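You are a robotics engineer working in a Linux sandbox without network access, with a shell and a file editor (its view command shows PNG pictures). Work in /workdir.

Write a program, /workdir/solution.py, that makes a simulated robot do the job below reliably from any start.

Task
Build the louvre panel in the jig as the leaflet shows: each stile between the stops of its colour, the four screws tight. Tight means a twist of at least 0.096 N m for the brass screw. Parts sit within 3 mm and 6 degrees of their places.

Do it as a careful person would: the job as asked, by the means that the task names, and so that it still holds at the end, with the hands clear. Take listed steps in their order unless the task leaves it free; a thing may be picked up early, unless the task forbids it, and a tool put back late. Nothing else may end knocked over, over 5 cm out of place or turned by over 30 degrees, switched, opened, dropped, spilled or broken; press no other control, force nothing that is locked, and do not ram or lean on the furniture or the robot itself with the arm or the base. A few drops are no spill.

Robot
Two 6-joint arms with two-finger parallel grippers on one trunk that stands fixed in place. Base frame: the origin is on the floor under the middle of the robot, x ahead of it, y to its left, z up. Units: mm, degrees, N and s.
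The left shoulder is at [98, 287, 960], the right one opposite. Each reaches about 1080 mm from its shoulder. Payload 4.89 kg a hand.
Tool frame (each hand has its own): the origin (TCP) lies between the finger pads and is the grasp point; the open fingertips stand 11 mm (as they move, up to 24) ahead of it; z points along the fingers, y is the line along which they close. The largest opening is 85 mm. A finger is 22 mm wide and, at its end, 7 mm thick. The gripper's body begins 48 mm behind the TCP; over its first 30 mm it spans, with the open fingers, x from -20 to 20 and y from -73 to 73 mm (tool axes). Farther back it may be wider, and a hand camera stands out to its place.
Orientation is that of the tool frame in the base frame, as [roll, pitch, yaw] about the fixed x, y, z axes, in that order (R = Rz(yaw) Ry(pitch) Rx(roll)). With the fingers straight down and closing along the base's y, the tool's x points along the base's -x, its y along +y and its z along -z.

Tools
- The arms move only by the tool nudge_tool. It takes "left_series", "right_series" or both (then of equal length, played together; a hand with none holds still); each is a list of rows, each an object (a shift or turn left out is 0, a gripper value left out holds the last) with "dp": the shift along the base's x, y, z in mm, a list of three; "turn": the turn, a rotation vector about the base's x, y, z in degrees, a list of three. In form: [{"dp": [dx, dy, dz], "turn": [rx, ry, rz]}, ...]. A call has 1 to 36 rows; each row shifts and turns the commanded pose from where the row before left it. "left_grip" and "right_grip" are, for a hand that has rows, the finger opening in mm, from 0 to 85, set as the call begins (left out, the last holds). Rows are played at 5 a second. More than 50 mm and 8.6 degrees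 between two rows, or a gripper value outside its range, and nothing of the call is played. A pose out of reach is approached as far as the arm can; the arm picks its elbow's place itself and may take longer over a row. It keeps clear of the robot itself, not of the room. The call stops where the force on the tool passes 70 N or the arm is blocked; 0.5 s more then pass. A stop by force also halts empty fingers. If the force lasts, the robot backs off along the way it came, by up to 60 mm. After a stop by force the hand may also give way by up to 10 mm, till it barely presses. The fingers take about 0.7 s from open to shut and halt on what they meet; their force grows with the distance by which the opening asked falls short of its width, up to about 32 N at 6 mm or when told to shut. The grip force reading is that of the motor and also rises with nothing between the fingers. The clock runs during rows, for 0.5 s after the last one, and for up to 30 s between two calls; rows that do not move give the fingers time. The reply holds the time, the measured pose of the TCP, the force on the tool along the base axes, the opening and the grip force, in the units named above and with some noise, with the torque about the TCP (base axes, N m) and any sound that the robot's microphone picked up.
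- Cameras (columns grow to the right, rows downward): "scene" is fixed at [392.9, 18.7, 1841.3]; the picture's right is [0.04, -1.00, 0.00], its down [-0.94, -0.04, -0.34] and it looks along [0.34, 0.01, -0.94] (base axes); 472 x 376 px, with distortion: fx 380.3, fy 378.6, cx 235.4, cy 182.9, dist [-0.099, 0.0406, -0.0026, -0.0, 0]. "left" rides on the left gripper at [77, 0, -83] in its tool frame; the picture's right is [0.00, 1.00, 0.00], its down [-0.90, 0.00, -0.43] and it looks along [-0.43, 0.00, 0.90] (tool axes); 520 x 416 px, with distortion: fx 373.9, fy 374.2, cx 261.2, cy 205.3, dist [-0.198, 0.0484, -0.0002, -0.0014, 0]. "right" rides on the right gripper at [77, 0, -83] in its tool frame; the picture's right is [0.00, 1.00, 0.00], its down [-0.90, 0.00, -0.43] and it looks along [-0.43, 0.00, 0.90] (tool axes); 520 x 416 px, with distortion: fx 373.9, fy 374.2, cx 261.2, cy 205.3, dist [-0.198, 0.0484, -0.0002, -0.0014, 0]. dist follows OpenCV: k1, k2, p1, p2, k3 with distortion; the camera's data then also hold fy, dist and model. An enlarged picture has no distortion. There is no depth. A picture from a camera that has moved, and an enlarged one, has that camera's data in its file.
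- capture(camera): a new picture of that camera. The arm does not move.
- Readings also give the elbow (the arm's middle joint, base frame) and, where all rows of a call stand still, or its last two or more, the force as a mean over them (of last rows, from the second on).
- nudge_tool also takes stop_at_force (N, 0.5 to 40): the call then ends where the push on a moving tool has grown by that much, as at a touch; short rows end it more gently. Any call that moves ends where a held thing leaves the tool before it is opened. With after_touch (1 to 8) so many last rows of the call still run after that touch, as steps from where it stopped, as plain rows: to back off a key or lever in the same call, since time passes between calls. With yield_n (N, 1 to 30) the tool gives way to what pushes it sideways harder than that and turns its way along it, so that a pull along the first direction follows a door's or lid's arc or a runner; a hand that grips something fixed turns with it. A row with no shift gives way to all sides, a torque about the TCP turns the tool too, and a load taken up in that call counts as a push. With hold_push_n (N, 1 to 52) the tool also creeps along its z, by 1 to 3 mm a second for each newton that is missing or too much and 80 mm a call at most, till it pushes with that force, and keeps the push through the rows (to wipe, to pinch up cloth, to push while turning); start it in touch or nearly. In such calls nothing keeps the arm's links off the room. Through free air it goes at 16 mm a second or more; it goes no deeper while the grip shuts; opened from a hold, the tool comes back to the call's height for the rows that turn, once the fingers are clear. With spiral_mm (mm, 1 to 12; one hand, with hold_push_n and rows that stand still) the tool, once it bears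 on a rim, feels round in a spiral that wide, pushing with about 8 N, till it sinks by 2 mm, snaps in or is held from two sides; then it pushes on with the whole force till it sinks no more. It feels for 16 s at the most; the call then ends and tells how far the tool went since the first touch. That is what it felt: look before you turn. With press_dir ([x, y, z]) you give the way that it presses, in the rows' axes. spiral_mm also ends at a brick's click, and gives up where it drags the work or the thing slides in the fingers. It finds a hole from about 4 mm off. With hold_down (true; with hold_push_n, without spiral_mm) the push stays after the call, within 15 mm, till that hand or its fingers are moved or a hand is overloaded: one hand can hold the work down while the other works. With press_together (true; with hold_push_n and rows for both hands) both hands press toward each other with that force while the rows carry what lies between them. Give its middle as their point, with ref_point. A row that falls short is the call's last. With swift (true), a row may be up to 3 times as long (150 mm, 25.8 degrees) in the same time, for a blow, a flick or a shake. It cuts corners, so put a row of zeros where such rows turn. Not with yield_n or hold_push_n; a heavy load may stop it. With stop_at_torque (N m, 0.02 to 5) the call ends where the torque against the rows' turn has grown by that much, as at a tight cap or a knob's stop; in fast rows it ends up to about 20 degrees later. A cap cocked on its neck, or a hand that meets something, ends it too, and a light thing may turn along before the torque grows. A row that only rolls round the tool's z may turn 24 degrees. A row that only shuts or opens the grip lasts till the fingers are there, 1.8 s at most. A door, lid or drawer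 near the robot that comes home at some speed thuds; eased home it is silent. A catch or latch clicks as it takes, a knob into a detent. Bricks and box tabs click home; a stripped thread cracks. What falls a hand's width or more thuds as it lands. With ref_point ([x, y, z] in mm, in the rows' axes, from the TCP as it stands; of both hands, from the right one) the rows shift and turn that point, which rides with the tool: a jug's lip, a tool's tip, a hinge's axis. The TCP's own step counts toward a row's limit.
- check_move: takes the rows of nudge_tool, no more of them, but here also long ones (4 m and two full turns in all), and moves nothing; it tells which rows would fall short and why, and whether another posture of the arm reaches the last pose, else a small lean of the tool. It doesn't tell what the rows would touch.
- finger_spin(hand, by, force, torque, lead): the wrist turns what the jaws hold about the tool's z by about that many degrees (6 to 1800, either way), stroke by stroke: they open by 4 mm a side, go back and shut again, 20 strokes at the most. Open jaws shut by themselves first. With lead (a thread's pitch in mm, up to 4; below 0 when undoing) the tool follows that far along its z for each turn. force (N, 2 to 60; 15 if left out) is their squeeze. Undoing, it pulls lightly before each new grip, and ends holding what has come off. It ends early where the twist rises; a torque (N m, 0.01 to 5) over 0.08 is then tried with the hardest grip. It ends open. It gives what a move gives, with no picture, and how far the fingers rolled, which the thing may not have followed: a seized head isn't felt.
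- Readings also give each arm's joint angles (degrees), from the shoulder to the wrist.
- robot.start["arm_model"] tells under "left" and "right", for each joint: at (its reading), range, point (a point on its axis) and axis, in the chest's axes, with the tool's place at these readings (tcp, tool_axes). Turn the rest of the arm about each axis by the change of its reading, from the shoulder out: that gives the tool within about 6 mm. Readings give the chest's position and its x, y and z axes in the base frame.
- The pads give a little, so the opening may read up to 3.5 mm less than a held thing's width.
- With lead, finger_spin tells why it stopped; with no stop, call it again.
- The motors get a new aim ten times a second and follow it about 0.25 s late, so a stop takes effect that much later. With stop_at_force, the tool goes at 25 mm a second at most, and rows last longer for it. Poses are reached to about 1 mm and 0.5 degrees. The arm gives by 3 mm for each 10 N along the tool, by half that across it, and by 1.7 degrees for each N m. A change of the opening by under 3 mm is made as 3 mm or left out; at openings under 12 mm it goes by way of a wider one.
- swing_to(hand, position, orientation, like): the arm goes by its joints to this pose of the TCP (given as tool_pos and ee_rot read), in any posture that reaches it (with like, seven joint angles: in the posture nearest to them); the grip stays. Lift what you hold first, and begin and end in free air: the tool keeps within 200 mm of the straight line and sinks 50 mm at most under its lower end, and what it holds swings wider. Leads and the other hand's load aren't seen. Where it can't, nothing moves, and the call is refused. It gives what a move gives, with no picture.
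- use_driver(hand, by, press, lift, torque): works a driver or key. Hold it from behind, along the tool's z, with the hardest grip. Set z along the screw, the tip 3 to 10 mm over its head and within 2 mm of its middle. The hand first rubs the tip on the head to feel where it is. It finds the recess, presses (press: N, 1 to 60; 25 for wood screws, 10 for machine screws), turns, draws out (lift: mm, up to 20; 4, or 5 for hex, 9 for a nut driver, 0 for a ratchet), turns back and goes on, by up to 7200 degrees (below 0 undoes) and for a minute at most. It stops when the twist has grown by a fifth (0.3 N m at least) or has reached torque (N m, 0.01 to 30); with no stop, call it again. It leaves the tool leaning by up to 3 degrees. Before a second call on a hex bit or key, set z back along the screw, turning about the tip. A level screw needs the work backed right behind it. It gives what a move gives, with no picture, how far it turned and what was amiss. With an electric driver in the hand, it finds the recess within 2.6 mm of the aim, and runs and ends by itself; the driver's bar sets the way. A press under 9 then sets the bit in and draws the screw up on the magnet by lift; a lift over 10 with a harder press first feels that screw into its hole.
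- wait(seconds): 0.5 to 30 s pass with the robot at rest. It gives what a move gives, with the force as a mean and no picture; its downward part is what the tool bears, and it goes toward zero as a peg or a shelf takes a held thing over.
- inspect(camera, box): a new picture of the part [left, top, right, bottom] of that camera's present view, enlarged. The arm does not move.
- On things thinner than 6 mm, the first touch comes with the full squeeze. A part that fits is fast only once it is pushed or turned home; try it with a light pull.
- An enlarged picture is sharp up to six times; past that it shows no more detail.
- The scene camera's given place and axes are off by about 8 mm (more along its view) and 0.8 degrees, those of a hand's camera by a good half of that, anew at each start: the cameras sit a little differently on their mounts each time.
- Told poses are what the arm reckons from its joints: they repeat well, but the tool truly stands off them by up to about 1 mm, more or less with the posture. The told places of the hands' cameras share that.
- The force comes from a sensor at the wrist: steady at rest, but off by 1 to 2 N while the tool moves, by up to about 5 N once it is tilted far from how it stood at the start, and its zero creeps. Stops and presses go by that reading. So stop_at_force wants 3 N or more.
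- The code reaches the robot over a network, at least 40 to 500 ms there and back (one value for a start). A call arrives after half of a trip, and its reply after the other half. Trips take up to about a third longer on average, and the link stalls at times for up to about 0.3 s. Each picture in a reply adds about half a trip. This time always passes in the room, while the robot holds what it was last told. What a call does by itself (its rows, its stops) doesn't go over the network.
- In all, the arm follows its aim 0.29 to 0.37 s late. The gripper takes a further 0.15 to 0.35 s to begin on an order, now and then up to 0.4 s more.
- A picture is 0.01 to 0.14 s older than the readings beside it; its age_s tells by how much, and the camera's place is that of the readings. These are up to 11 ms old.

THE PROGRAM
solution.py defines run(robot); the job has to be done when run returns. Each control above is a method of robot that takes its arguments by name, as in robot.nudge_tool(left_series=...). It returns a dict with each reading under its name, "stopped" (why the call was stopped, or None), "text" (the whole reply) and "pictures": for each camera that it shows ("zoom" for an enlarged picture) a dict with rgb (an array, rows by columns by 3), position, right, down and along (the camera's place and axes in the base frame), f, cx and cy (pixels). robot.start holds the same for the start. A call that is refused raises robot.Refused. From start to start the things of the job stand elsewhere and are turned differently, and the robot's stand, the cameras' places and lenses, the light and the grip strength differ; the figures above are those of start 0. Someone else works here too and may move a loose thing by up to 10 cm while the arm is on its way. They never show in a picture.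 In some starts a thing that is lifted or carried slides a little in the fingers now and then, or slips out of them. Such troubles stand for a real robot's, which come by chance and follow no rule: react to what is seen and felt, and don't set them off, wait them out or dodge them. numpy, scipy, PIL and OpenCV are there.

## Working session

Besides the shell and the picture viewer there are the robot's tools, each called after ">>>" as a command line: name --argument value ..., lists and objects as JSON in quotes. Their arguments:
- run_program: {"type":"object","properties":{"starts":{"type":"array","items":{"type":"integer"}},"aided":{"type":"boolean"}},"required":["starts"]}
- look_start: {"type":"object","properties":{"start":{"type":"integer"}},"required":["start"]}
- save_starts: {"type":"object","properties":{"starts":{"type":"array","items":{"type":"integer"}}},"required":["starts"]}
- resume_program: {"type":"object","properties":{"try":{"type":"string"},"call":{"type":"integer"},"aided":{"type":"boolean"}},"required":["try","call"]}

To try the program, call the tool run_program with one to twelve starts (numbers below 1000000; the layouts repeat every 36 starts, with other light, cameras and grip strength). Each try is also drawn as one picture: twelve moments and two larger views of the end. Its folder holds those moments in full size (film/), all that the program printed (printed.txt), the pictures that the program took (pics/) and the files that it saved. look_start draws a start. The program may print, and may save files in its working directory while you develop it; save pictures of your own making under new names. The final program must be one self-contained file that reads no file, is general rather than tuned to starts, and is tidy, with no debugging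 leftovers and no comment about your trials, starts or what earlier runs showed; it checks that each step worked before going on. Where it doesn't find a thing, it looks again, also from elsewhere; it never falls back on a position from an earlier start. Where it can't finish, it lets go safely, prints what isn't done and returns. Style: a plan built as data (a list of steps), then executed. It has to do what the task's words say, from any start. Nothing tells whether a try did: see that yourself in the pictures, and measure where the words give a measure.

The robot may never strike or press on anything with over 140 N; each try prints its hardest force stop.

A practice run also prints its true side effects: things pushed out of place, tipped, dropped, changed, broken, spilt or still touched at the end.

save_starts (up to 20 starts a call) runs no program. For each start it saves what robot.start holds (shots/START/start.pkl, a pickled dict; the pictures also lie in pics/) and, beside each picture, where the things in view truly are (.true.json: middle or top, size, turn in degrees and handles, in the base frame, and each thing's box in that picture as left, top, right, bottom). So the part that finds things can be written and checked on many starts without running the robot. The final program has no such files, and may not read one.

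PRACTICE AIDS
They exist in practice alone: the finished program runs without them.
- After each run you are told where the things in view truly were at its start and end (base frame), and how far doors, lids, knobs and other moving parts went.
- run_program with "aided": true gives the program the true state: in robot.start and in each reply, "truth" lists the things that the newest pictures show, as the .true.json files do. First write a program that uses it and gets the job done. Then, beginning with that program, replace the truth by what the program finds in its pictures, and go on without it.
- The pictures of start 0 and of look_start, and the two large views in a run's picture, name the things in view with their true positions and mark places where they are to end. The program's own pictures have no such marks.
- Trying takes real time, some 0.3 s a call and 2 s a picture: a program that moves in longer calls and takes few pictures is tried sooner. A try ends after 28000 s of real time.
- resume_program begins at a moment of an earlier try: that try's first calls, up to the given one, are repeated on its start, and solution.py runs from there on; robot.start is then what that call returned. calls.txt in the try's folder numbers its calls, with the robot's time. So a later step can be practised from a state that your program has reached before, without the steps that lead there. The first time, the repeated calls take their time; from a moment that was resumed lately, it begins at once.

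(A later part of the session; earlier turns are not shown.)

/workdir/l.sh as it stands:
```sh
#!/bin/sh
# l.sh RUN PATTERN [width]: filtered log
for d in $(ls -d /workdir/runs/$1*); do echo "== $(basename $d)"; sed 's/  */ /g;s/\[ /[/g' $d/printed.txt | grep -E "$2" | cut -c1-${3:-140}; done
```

```bash
cd /workdir; ./l.sh 035 'TROUBLE|FAILED|Error|ALL DONE|STOP' 150
```

```text
== 035_start104
[83 153] STOP nudge_tool stopped in row 3 (right hand): the held thing left the tool; the commanded pose is now the measured one
[84 155] TROUBLE clear the jig the bead 1 has slipped out of the right hand None None
[676 1330] TROUBLE stand screw 3 in its hole the left hand was held up on its way None None
[698 1375] TROUBLE stand screw 3 in its hole the left hand was held up on its way None None
[720 1419] TROUBLE stand screw 3 in its hole the left hand was held up on its way None None
[745 1468] TROUBLE stand screw 3 in its hole the left hand was held up on its way None None
[810 1600] TROUBLE stand screw 4 in its hole the screw 4 does not show where it was None None
[852 1685] TROUBLE stand screw 4 in its hole the left hand was held up on its way None None
[874 1725] TROUBLE stand screw 4 in its hole the left hand was held up on its way None None
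[899 1772] TROUBLE stand screw 4 in its hole the left hand was held up on its way None None
[924 1816] TROUBLE stand screw 4 in its hole the left hand was held up on its way None None
[924 1816] FAILED 18 stand screw 4 in its hole
[967 1904] TROUBLE tighten screw 1 the screw has not been driven home None None
KeyError: 'screw 4'
== 035_start105
[483 998] TROUBLE slide in slat 6 the slat is not home None None
[512 1059] TROUBLE slide in slat 6 the slat 6 is not where it was None None
[540 1119] TROUBLE slide in slat 6 the slat 6 is not where it was None None
[577 1200] TROUBLE slide in slat 6 there is no way to grip the slat 6 None None
[605 1261] TROUBLE slide in slat 6 there is no way to grip the slat 6 None None
[605 1261] FAILED 12 slide in slat 6
[718 1486] TROUBLE stand screw 2 in its hole the fingers did not close on the screw 2 None None
[742 1534] TROUBLE stand screw 2 in its hole the fingers did not close on the screw 2 None None
[766 1581] TROUBLE stand screw 2 in its hole the fingers did not close on the screw 2 None None
[790 1629] TROUBLE stand screw 2 in its hole the fingers did not close on the screw 2 None None
[814 1675] TROUBLE stand screw 2 in its hole the fingers did not close on the screw 2 None None
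[814 1675] FAILED 16 stand screw 2 in its hole
[828 1701] TROUBLE stand screw 3 in its hole the fingers did not close on the screw 3 None None
[854 1750] TROUBLE stand screw 3 in its hole the fingers did not close on the screw 3 None None
[878 1797] TROUBLE stand screw 3 in its hole the fingers did not close on the screw 3 None None
[902 1842] TROUBLE stand screw 3 in its hole the fingers did not close on the screw 3 None None
[927 1890] TROUBLE stand screw 3 in its hole the fingers did not close on the screw 3 None None
[927 1890] FAILED 17 stand screw 3 in its hole
[942 1915] TROUBLE stand screw 4 in its hole the fingers did not close on the screw 4 None None
[968 1961] TROUBLE stand screw 4 in its hole the fingers did not close on the screw 4 None None
[993 2006] TROUBLE stand screw 4 in its hole the fingers did not close on the screw 4 None None
[1020 2053] TROUBLE stand screw 4 in its hole the fingers did not close on the screw 4 None None
[1044 2096] TROUBLE stand screw 4 in its hole the fingers did not close on the screw 4 None None
[1044 2096] FAILED 18 stand screw 4 in its hole
KeyError: 'screw 2'
== 035_start73
[139 250] TROUBLE fit the left rail the fingers did not close on the rail 1 None None
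[688 1261] TROUBLE stand screw 4 in its hole the fingers did not close on the screw 4 None None
[721 1322] TROUBLE stand screw 4 in its hole the fingers did not close on the screw 4 None None
[753 1379] TROUBLE stand screw 4 in its hole the fingers did not close on the screw 4 None None
[786 1438] TROUBLE stand screw 4 in its hole the fingers did not close on the screw 4 None None
[819 1497] TROUBLE stand screw 4 in its hole the fingers did not close on the screw 4 None None
[819 1497] FAILED 18 stand screw 4 in its hole
[823 1506] TROUBLE tighten screw 1 the electric driver is not where it was None None
KeyError: 'screw 4'
== 035_start75
[627 1218] TROUBLE stand screw 3 in its hole the fingers did not close on the screw 3 None None
[726 1426] TROUBLE stand screw 4 in its hole the left hand was held up on its way None None
[748 1467] TROUBLE stand screw 4 in its hole the left hand was held up on its way None None
[770 1508] TROUBLE stand screw 4 in its hole the left hand was held up on its way None None
[795 1553] TROUBLE stand screw 4 in its hole the left hand was held up on its way None None
[820 1598] TROUBLE stand screw 4 in its hole the left hand was held up on its way None None
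[820 1598] FAILED 18 stand screw 4 in its hole
KeyError: 'screw 4'
== 035_start88
[651 1233] TROUBLE tighten screw 1 the electric driver is not where it was None None
[663 1248] TROUBLE tighten screw 1 the electric driver is not to be seen None None
[681 1285] TROUBLE tighten screw 1 the driver does not show where it was None None
[842 1610] TROUBLE put the driver back the driver does not go into its place None None
[862 1653] ALL DONE
== 035_start89
[584 1002] TROUBLE stand screw 2 in its hole the screw does not stand in its hole None None
[681 1164] TROUBLE stand screw 2 in its hole the screw does not stand in its hole None None
[698 1195] TROUBLE stand screw 3 in its hole the left hand was held up on its way None None
[702 1204] TROUBLE stand screw 3 in its hole the left hand was held up on its way None None
[727 1245] TROUBLE stand screw 3 in its hole the left hand was held up on its way None None
[731 1253] TROUBLE stand screw 3 in its hole the left hand was held up on its way None None
[838 1420] TROUBLE stand screw 4 in its hole the left hand finds no place to look from None None
[877 1474] TROUBLE stand screw 4 in its hole no screw is to be seen None None
[920 1546] TROUBLE stand screw 4 in its hole the left hand finds no place to look from None None
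[962 1604] TROUBLE stand screw 4 in its hole the left hand finds no place to look from None None
[998 1653] TROUBLE stand screw 4 in its hole the left hand finds no place to look from None None
[998 1653] FAILED 18 stand screw 4 in its hole
[1049 1744] TROUBLE tighten screw 2 the bit and the screw are not to be seen None None
[1078 1795] TROUBLE tighten screw 2 the screw has not been driven home None None
KeyError: 'screw 4'
== 035_start91
[450 973] TROUBLE slide in slat 6 the slat is not home None None
[490 1054] TROUBLE slide in slat 6 the slat 6 does not show where it was None None
[527 1131] TROUBLE slide in slat 6 there is no way to grip the slat 6 None None
[564 1211] TROUBLE slide in slat 6 there is no way to grip the slat 6 None None
[592 1272] TROUBLE slide in slat 6 there is no way to grip the slat 6 None None
[592 1272] FAILED 12 slide in slat 6
[939 2013] ALL DONE
== 035_start92
[755 1554] TROUBLE tighten screw 1 the electric driver is not where it was None None
[870 1802] TROUBLE tighten screw 3 the screw has not been driven home None None
[900 1854] TROUBLE tighten screw 3 the screw has not been driven home None None
[926 1902] TROUBLE tighten screw 3 the screw has not been driven home None None
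[952 1950] TROUBLE tighten screw 3 the screw has not been driven home None None
[1009 2067] TROUBLE tighten screw 4 the screw has not been driven home None None
[1049 2142] TROUBLE put the driver back the driver does not go into its place None None
[1070 2189] ALL DONE
== 035_start93
[441 870] TROUBLE lay the far bead the fingers did not close on the bead 1 None None
[514 1010] TROUBLE lay the near bead the bead 2 is not quite in its place None None
[617 1199] TROUBLE stand screw 2 in its hole the screw hole is not to be seen None None
[765 1480] TROUBLE tighten screw 1 the electric driver is not where it was None None
[777 1495] TROUBLE tighten screw 1 the electric driver is not to be seen None None
[789 1516] TROUBLE tighten screw 1 the electric driver is not to be seen None None
[801 1535] TROUBLE tighten screw 1 the electric driver is not to be seen None None
[953 1830] ALL DONE
== 035_start97
[697 1229] TROUBLE tighten screw 1 the electric driver is not where it was None None
[855 1503] ALL DONE
```

```bash
cd /workdir && wc src/*.py && ls
```

```text
    16    103    625 src/00_head.py
    90    354   2413 src/10_geometry.py
   237   1722  11342 src/20_shapes.py
   231   1570  12291 src/30_vision.py
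   250   1800  13865 src/35_finding.py
    95    790   5002 src/40_arms.py
   263   1547  12923 src/45_hand.py
   176   1271  10323 src/50_shop.py
   310   1981  14917 src/55_woodwork.py
   169   1011   7791 src/60_slats.py
   230   1623  11825 src/70_screws.py
   141    882   6940 src/80_driver.py
    69    298   2663 src/90_plan.py
  2277  14952 112920 total
_x.py
_y.py
_z.py
ba.py
base.py
c1.pkl
c1.py
c2.py
c3.py
c4.py
c5.py
cal.pkl
cal1.py
dev.py
devlib.py
ed.py
f1.py
f2.py
f3.py
f4.py
l.sh
lying.pkl
m0.pkl
m1.py
m2.py
mk.sh
p.sh
pics
q1.py
q2.py
q3.py
q4.py
q5.py
q6.py
q7.py
q8.py
r.sh
runs
sheet.py
shots
show.py
solution.py
src
src_ctx5
src_old
start0
sv.py
sv2.py
t1.py
t2.py
t3.py
t4.py
t5.py
t6.py
t7.py
t8.py
t9.py
th.py
th0.pkl
v1.py
v2.py
v3.py
w.sh
x.sh
y.sh
z.sh
```

```bash
cd /workdir && cat src/70_screws.py src/80_driver.py
```

```text
# ---------------------------------------------------------------- screws
# The left hand stands each screw in its hole, holding it by the head.

SCREWS = [f"screw {k}" for k in range(1, 5)]
BEAD_TOP = PLATE + 44
STARTED, DRIVEN = BEAD_TOP + 3, BEAD_TOP - 8  # the height of a screw's middle, stood in its hole and tight
LYING_SLACK = (0, 1.5, 1.5, 5, 0, 0)
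SCREW_SPOTS = [(120, 230), (150, 420), (-40, 260), (-40, 450), (220, 120), (0, 0), (-60, -200)]  # where to look for loose ones


def head_grasp(lean):
    """The tool's pose in a standing screw's frame, with the head just inside the pads' ends."""
    return shift(z=10) @ turn(y=-lean) @ FINGERS_DOWN @ shift(-3, 0, 4.5 - fingertip(9))


def lying_grasp(yaw, tilt, aside=0):
    """(cost, width, grasp) for a lying screw, with the pads' lowest corner on the bench.

    At yaw 0 or 180 the pads meet the sides of the head, at 90 or 270 the screw's two ends; else they turn it as they close."""
    askew = abs((yaw + 90) % 180 - 90)
    x, height, width = (9.9, 4.65, 9.0) if askew < 8 else (0.0, 3.4, 18.0 if askew < 28 else 24.0)
    sin, cos = abs(np.sin(np.radians(tilt))), np.cos(np.radians(tilt))
    inset = np.clip(0.35 * height / max(sin, 0.01), height / (sin + cos), 11)
    depth = (height - inset * sin) / cos
    anchor = turn(y=-83) @ shift(x, 0, height - 3.4) @ turn(z=yaw) @ shift(-aside * np.sign(tilt)) @ turn(y=-tilt)
    grasp = anchor @ FINGERS_DOWN @ shift(np.sign(tilt) * (inset - 11), 0, depth - fingertip(width))
    return abs(tilt) / 10 + aside + np.interp(askew, (0, 5, 45, 70, 90), (0, 1, 5, 10, 3)), width, grasp


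def facing(point, z, turns):
    """Upright poses over a point, turned by these angles from the left arm's heading."""
    return [flat(*point[:2], z, heading("left", point) + yaw) for yaw in turns]


def look_down_at(shop, point, far):
    """A close view of a point on top of something, from wherever the left hand has a free sight of it."""
    turns = (0, -20, 20, -40, 40, -70, 70, -110, 110, -150, 150)
    return shop.left.look_at(point, far, heading("left", point), 10, turns, patch=[edge[0] for edge in circle(0, 0, 3, 7)])


def standing_screws(shop):
    world = shop.world
    if "screw block" not in world.poses:
        return []
    view = shop.left.look_at(apply(world.poses["screw block"], (0, 0, 15)), 220, tilt=20)
    keep("block", view)  # dev
    if not world.refit("screw block", [view], (4, 4, 0, 0, 0, 2)):
        raise Trouble("the screw block is not where it was")
    fits = [Fit(SCREW, world.poses["screw block"] @ shift(x, 0, 16), [view], (1.5, 1.5, 0, 1, 1, 0), world.things())
            for x in (-75, -25, 25, 75)]
    note("standing", np.array([fit.share for fit in fits]))  # dev
    return [facing(fit.pose[:3, 3], BENCH + 16, [0])[0] for fit in fits if fit.share > 0.6]


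def lying_fits(shop, view, centre, reach, count):
    """Fits of what looks like a screw lying round a point, on the bench or on top of something; the best first."""
    kind, things = KINDS["screw"], shop.world.on_bench()
    tall = [(shop.world.shapes[name], T) for name, T in shop.world.poses.items() if name in ("leaflet", "comb", *SLATS, *SCREWS)]
    guesses = kind.guesses([view], centre, (reach, reach), count, tall, Relief(things, centre, reach))
    return sorted((kind.fit(T, [view], things) for score, T in guesses if score > 0.2), key=lambda fit: -fit.share - fit.support)


def screw_lying_near(shop, point):
    """The pose of the screw that lies within a few cm of a point, from close by; None if there is none."""
    view = look_down_at(shop, point, 170)
    keep("lying", view)  # dev
    fits = lying_fits(shop, view, point, 36, 3)
    note("lying", *[np.r_[fit.share, fit.pose[:3, 3].round()] for fit in fits])  # dev
    return fits[0].pose if fits and fits[0].share + fits[0].support > 1.25 else None


def lying_screw(shop, name):
    """The pose of a loose screw. One that has fallen is sought there first."""
    fallen = [apply(inverse(shop.right.jig), T[:3, 3])[:2] for T in [shop.world.lost.get(name)] if T is not None]
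    checked = []
    for x, y in [*fallen, *SCREW_SPOTS]:
        view, = shop.overview(shop.left, [(x, y)], 300)
        fits = lying_fits(shop, view, shop.spot(x, y), 220, 10)
        note("loose", *[np.r_[fit.share, fit.support, fit.pose[:3, 3].round()] for fit in fits[:5]])  # dev
        points = [fit.pose[:3, 3] for fit in fits if fit.share + fit.support > 1.0]
        for point in [p for p in points if all(np.linalg.norm(p - q) > 15 for q in checked)][:3]:
            checked.append(point)
            T = screw_lying_near(shop, point)
            if T is not None:
                return T
    raise Trouble("no screw is to be seen")


def screw_rests(shop):
    """Poses for a screw on the free bench and what speaks against each, the best first: they let it be taken by its head."""
    spots = np.array([shop.spot(x, y, BENCH - PLATE) for x in range(-120, 181, 20) for y in range(190, 581, 30)])
    room = gaps_to(spots[:, None], np.zeros(1), shop.world.things(skip=("bench",)))
    spots, room = spots[room > 20], room[room > 20]
    rests = np.array([flat(*spot, yaw) @ KINDS["screw"].rest for spot in spots for yaw in range(0, 360, 15)])
    slanting, steep = (np.minimum(shop.left.price(rests @ lying_grasp(0, tilt)[2], 19.0, ("bench",), 30.0), 20).reshape(len(spots), -1)
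                       for tilt in (-60, 0))
    costs = (2 * slanting + np.roll(slanting, 1, 1) + np.roll(slanting, -1, 1)) / 4
    costs = (costs + 0.3 * steep.mean(1)[:, None] + 0.1 * np.maximum(50 - room, 0)[:, None]).ravel()
    return rests[np.argsort(costs)], np.sort(costs)


def lay_handy(shop, name):
    """Lays a screw that cannot be taken by its head where it can, or at least nearer to that. Tells where it lies."""
    hand, (rests, costs) = shop.left, screw_rests(shop)
    if hand.held != name:
        square = [lying_grasp(yaw, tilt) for yaw in range(0, 360, 90) for tilt in range(-60, 45, 4)]
        anyhow = [lying_grasp(yaw, tilt, aside) for yaw in range(0, 360, 5) for tilt in range(-60, 45, 4) for aside in (0, 3.5)]
        choice = choose_grasp(hand, name, square, rests[:12], 30.0, limit=14) or choose_grasp(hand, name, anyhow, (), 30.0)
        take(hand, name, choice, LYING_SLACK, 30.0, touch=True)
    set_down(hand, rests[np.argmin(costs + hand.price(rests @ inverse(hand.load[1]), hand.gap + 6, ("bench",)))])
    shop.world.lost[name] = shop.world.poses.pop(name)
    return shop.world.lost[name][:3, 3]


def held_by_head(hand):
    return hand.load[1][2, 2] < -0.75 and 7 < hand.gap < 11


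def pick_screw(shop, name, seats):
    hand, world = shop.left, shop.world
    for other in set(SCREWS) - shop.seated:
        world.drop(other)
    if shop.tries or not {"comb", "screw block"} <= set(world.poses):
        shop.survey_supplies()
    if (shop.block_in_use or shop.tries) and (name not in world.lost or shop.tries > 2):
        standing = standing_screws(shop)
        shop.block_in_use = len(standing) > 0
        options = [(abs(lean - 15) / 8 + abs(yaw) / 30, 9.0, turn(z=yaw) @ head_grasp(lean))
                   for lean in (0, 10, 16, 22, 28, 33, 37) for yaw in (0, -25, 25, -50, 50, -75, 75)]
        for T in standing:
            world.put(name, SCREW, T)
            choice = choose_grasp(hand, name, options, seats, 30.0)
            if choice is not None:
                return take(hand, name, choice, (2, 2, 0, 1, 1, 0), 30.0)
        world.drop(name)
    T = lying_screw(shop, name)
    options = [((60 - tilt) / 4, *lying_grasp(0, -tilt)[1:]) for tilt in (60, 56, 52, 48)]
    for _ in range(5):
        world.put(name, SCREW, T)
        choice = choose_grasp(hand, name, options, seats, 30.0)
        if choice is not None:
            return take(hand, name, choice, LYING_SLACK, 30.0, touch=True)
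        T = screw_lying_near(shop, lay_handy(shop, name))
        if T is None:
            break
    raise Trouble("the screw does not lie where it can be taken")


def find_hole(view, place):
    """The middle of the screw hole near its place, or None if it does not show."""
    keep("hole", view)  # dev
    fit = Fit(HOLE, shift(*place), [view], (3, 3, 0, 0, 0, 0))
    note("hole", fit.share, fit.pose[:3, 3] - place)  # dev
    return fit.pose[:3, 3] if fit.share > 0.75 else None


def stands_in_hole(shop, name, view, hole):
    """Whether a screw shows standing in a hole, and the hole no longer does. If so, it counts as seated."""
    fit = Fit(SCREW, facing(hole, STARTED, [0])[0], [view], (1.5, 1.5, 1, 2, 2, 0), shop.world.things(skip=(name,)))
    note("STANDS", name, fit.share, fit.support, fit.pose[:3, 3] - (*hole[:2], STARTED), tilt_of(fit.pose))  # dev
    if fit.share < 0.5 or fit.pose[2, 3] > STARTED + 4 or np.linalg.norm(fit.pose[:2, 3] - hole[:2]) > 3.5:
        return False
    shop.world.put(name, SCREW, facing(fit.pose[:3, 3], STARTED, [0])[0])
    shop.seated.add(name)
    return True


def straighten_bead(shop, side):
    """Pushes a bead that has swung inboard back against the jig's outer stops, with the right hand's shut fingertips."""
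    hand, leans = shop.right, np.array([0, 6, 12, 16])
    shop.park(shop.left)
    poses = np.array([hand.jig @ shift(48 * side, 0, 37.5 + 0.2 * lean) @ turn(0.5 * lean, -0.87 * lean) @ turn(z=90)
                      @ FINGERS_DOWN @ shift(z=-fingertip(0)) for lean in leans])
    start = poses[np.argmin(leans / 3 + hand.price(shift(21 * side, 0, 12) @ poses, 0.0))]
    hand.travel(above(start, 25), 0.0)
    hand.settle(above(start, 25))
    if not hand.slide((0, 0, -25), 3.0, 2.0):
        hand.slide((21 * side, 0, 0), 4.0, 1.0)
        note("straightened", hand.force, np.r_[difference(start, hand.pose)])  # dev
        hand.line(moved(hand.aim, (-4 * side, 0, 0)), 4)
    hand.line(above(hand.aim, 25), 12)
    shop.park(hand)


def fit_screw(shop, name, side, end):
    hand = shop.left
    shop.park(shop.right)
    if hand.held and not held_by_head(hand):
        lay_handy(shop, name)
    place = apply(hand.jig, (95 * side, HOLE_X * end, 44))
    view = look_down_at(shop, place, 160)
    hole = find_hole(view, place)
    if hole is None and not hand.held and stands_in_hole(shop, name, view, place):
        return
    if hole is None or abs(hole[0] - place[0]) > 2.2:
        straighten_bead(shop, side)
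        hole = None
    if not hand.held:
        pick_screw(shop, name, facing(place, STARTED, range(-45, 46, 15)))
    if hole is None:
        hole = find_hole(look_down_at(shop, place, 160), place)
    if hole is None:
        raise Trouble("the screw hole is not to be seen")
    seats = facing(hole, STARTED, range(-45, 46, 15))
    seat = seats[best_seat(hand, [above(seat, 1) for seat in seats], 30.0)]
    hover = above(seat, 21) @ inverse(hand.load[1])
    beside = moved(hover, shop.spot(104 * side, 150, 52) - place)  # the way along the bead keeps the screw off the open slats
    if hand.room([beside], load=hand.load)[0] > 14:
        hand.travel(beside)
    hand.travel(hover)
    for dx, dy in [*SEARCH, (1, 1), (-1, -1), (1, -1), (-1, 1)]:
        check_load(hand, hand.look(), (0.5, 0.4, 0.8, 3, 6, 0))
        goal = seat @ shift(dx, dy) @ inverse(hand.load[1])
        hand.settle(above(goal, 14))
        hand.slide((0, 0, -15), 3.5, 1.0)
        short = hand.pose[2, 3] - goal[2, 3]
        note("screw down", dx, dy, hand.force, np.r_[difference(goal, hand.pose)])  # dev
        if short < 3.5:
            break
        hand.line(above(hand.aim, 21 - short), 6)
    else:
        raise Trouble("the screw does not enter its hole")
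    leave(hand, 30.0)
    shop.world.lost[name] = shop.world.poses.pop(name)
    view = hand.look()
    keep("stood", view)  # dev
    if not stands_in_hole(shop, name, view, hole):
        raise Trouble("the screw does not stand in its hole")
# ---------------------------------------------------------------- the electric driver
# It runs while it is pushed onto a screw, until its clutch clicks. The left hand holds it at a slant, to reach the far screws.

AIM_OFFSETS = [(0, 0, 0), (0, 0, 0), (1, 0, 0), (-1, 0, 0), (0, 1, 0), (0, -1, 0)]  # try by try


def driver_seats(shop, name):
    """The driver's poses with its tip on a screw's head."""
    head = apply(shop.world.poses[name], (0, 0, 12))
    return facing(head, head[2] + BIT, range(0, 360, 15))


def pick_driver(shop):
    hand, world = shop.left, shop.world
    if shop.tries or "driver" not in world.poses:
        shop.survey_supplies()
    if "driver" not in world.poses:
        raise Trouble("the electric driver is not to be seen")
    T = world.poses["driver"]
    view = hand.look_at(apply(T, (0, 0, -30)), 200, heading("left", T[:3, 3]), 35)
    keep("pre driver", view, T=T)  # dev
    if not world.refit("driver", [view], (4, 4, 0.5, 0.5, 0.5, 4)):
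        raise Trouble("the electric driver is not where it was")
    options = [(abs(lean - 46) / 4 + flip % 180 / 45, 42.0, turn(z=flip) @ shift(z=-24) @ turn(y=-lean) @ FINGERS_DOWN)
               for flip in range(0, 360, 90) for lean in (42, 46, 50, 54)]
    seats = [above(seat, 2) for seat in driver_seats(shop, SCREWS[0])]
    take(hand, "driver", choose_grasp(hand, "driver", options, seats, 50.0), (2, 2, 0.3, 0.3, 0.3, 2), 50.0)
    shop.driver_home = above(hand.pose @ hand.load[1], -50)
    hand.line(above(hand.aim, 36), 12)


def check_driver(hand):
    across = np.abs(hand.load[1][1, :2])  # the driver is held fast along this direction, and free to swing about it
    check_load(hand, hand.look(), (*(4 - 3 * across), 6, *(1 + 7 * across), 1))


def sight_screw(shop, name):
    """The way from the bit's tip to the screw's head, as the right camera sees the two from two sides."""
    left, world = shop.left, shop.world
    screw, driver = world.poses[name], left.pose @ left.load[1]
    views = [shop.right.look_at(apply(screw, (0, 0, 22)), 200, yaw, 50, (0, -15, 15)) for yaw in (25, 95)]
    [keep("sight", view, T=driver, screw=screw) for view in views]  # dev
    tip = Fit(TIP, driver @ shift(z=-BIT), views, (4, 4, 3, 1, 1, 0))
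    head = Fit(SCREW, screw, views, (2.5, 2.5, 2.5, 1, 1, 0), world.things(skip=(name,)))
    note("sight", tip.share, (inverse(driver) @ tip.pose)[:3, 3], tip.spread, head.share, difference(screw, head.pose)[0])  # dev
    if min(tip.share, head.share) < 0.5:
        raise Trouble("the bit and the screw are not to be seen")
    return apply(head.pose, (0, 0, 12)) - tip.pose[:3, 3]


def hold_bead(shop, name):
    """Sets the right hand's shut fingertips on the bead, beside a screw and the driver."""
    hand = shop.right
    x, y, _ = apply(inverse(hand.jig), shop.world.poses[name][:3, 3])
    options = [(abs(apart - 60) / 10 + abs(lean - 40) / 8 + abs(yaw - 90) / 15,
                hand.jig @ flat(90 * np.sign(x), y - apart, 44, yaw) @ turn(z=flip) @ grasp_pose(0, 0, 0, tilt, 0))
               for apart in (50, 80) if y - apart > -128 for lean in (24, 32, 40, 50, 60) for yaw in range(30, 121, 15)
               for flip, tilt in ((0, lean), (180, -lean))]
    costs, poses = (np.array(part) for part in zip(*options))
    room = hand.room(shift(z=25) @ poses, 0.0)
    costs += hand.price(shift(z=6) @ poses, 0.0, rise=20.0) + np.maximum(22 - room, 0) + NO_WAY * (room < 8)
    note("hold", costs.min(), room[costs.argmin()], poses[costs.argmin()])  # dev
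    if costs.min() < NO_WAY:
        hand.travel(above(poses[costs.argmin()], 20), 0.0)
        if not hand.slide((0, 0, -16), 5.0):
            hand.slide((0, 0, -9), 4.0, 1.0)
        hand.line(above(hand.aim, -1))
        note("holding", hand.force, np.r_[difference(poses[costs.argmin()], hand.pose)])  # dev


def withdraw(shop, name, idle):
    """Draws the bit out. It clings to the screw, so the twist is taken off it and the other hand holds the work down."""
    hand = shop.left
    try:
        hold_bead(shop, name)
    finally:
        hand.rest()
        for _ in range(3):
            twist = hand.torque[2] - idle
            note("twist", twist, hand.force, hand.torque, hand.pose)  # dev
            if abs(twist) < 0.08:
                break
            hand.play([moved(hand.aim, dr=(0, 0, np.round(9 * twist) / 2))] * 2)
        hand.line(above(hand.aim, 14), 2)
        hand.line(above(hand.aim, 18), 9)
        hand.aim = hand.pose
        note("out", hand.force, hand.pose, hand.reply["right_ft_force"])  # dev
    shop.right.line(above(shop.right.aim, 20), 10)
    shop.park(shop.right)


def tighten(shop, name):
    hand, world = shop.left, shop.world
    shop.park(shop.right)
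    if hand.held != "driver":
        pick_driver(shop)
    way = best_seat(hand, [above(seat, 2) for seat in driver_seats(shop, name)], 20.0)
    hand.travel(above(driver_seats(shop, name)[way], 22) @ inverse(hand.load[1]))
    check_driver(hand)
    hand.settle(above(driver_seats(shop, name)[way], 16) @ inverse(hand.load[1]))
    goal = moved(hand.pose, sight_screw(shop, name) + AIM_OFFSETS[shop.tries % len(AIM_OFFSETS)])
    hand.line(above(goal, 6), 6)
    hand.settle(above(goal, 6))
    hand.slide((0, 0, -10), 4.0, 1.0)
    idle, height, tight = hand.torque[2], np.inf, False
    while height - hand.pose[2, 3] > 1.0 and not tight:
        height = hand.pose[2, 3]
        hand.play([hand.aim] * 15, hold_push_n=10, press_dir=[0, 0, -1])
        tight = "click" in str(hand.reply.get("heard")) or abs(hand.torque[2] - idle) > 0.25
        note("drive", hand.force, hand.torque, np.r_[difference(goal, hand.pose)], hand.gap)  # dev
    sunk = apply(hand.pose @ hand.load[1], (0, 0, -BIT))[2] - 10
    world.poses[name][2, 3] = np.clip(sunk, DRIVEN, STARTED)
    note("SUNK", name, tight, sunk)  # dev
    withdraw(shop, name, idle)
    if not tight or sunk > DRIVEN + 3:
        raise Trouble("the screw has not been driven home")


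def put_driver_back(shop):
    hand = shop.left
    if hand.held != "driver":
        return
    guess = flat(*shop.driver_home[:2, 3], BENCH + 70, 0)
    view = hand.look_at(guess[:3, 3], 230, heading("left", guess[:3, 3]), 45)
    keep("socket", view)  # dev
    socket = Fit(SOCKET, guess, [view], (6, 6, 0, 0, 0, 0))
    note("socket", socket.share, socket.pose[:3, 3] - guess[:3, 3])  # dev
    if socket.share < 0.7:
        raise Trouble("the driver's place is not to be seen")
    home = flat(*socket.pose[:2, 3], BENCH + 226.5, yaw_of(shop.driver_home))
    hand.travel(above(home, 85) @ inverse(hand.load[1]))
    check_driver(hand)
    goal = moved(home, (*np.multiply(2, SEARCH[shop.tries % len(SEARCH)]), 0)) @ inverse(hand.load[1])
    hand.settle(above(goal, 75))
    short = lower(hand, goal, (67, 56))
    if short > 2.5:
        hand.line(above(hand.aim, 85 - short), 10)
        raise Trouble("the driver does not go into its place")
    leave(hand, 70.0)
```

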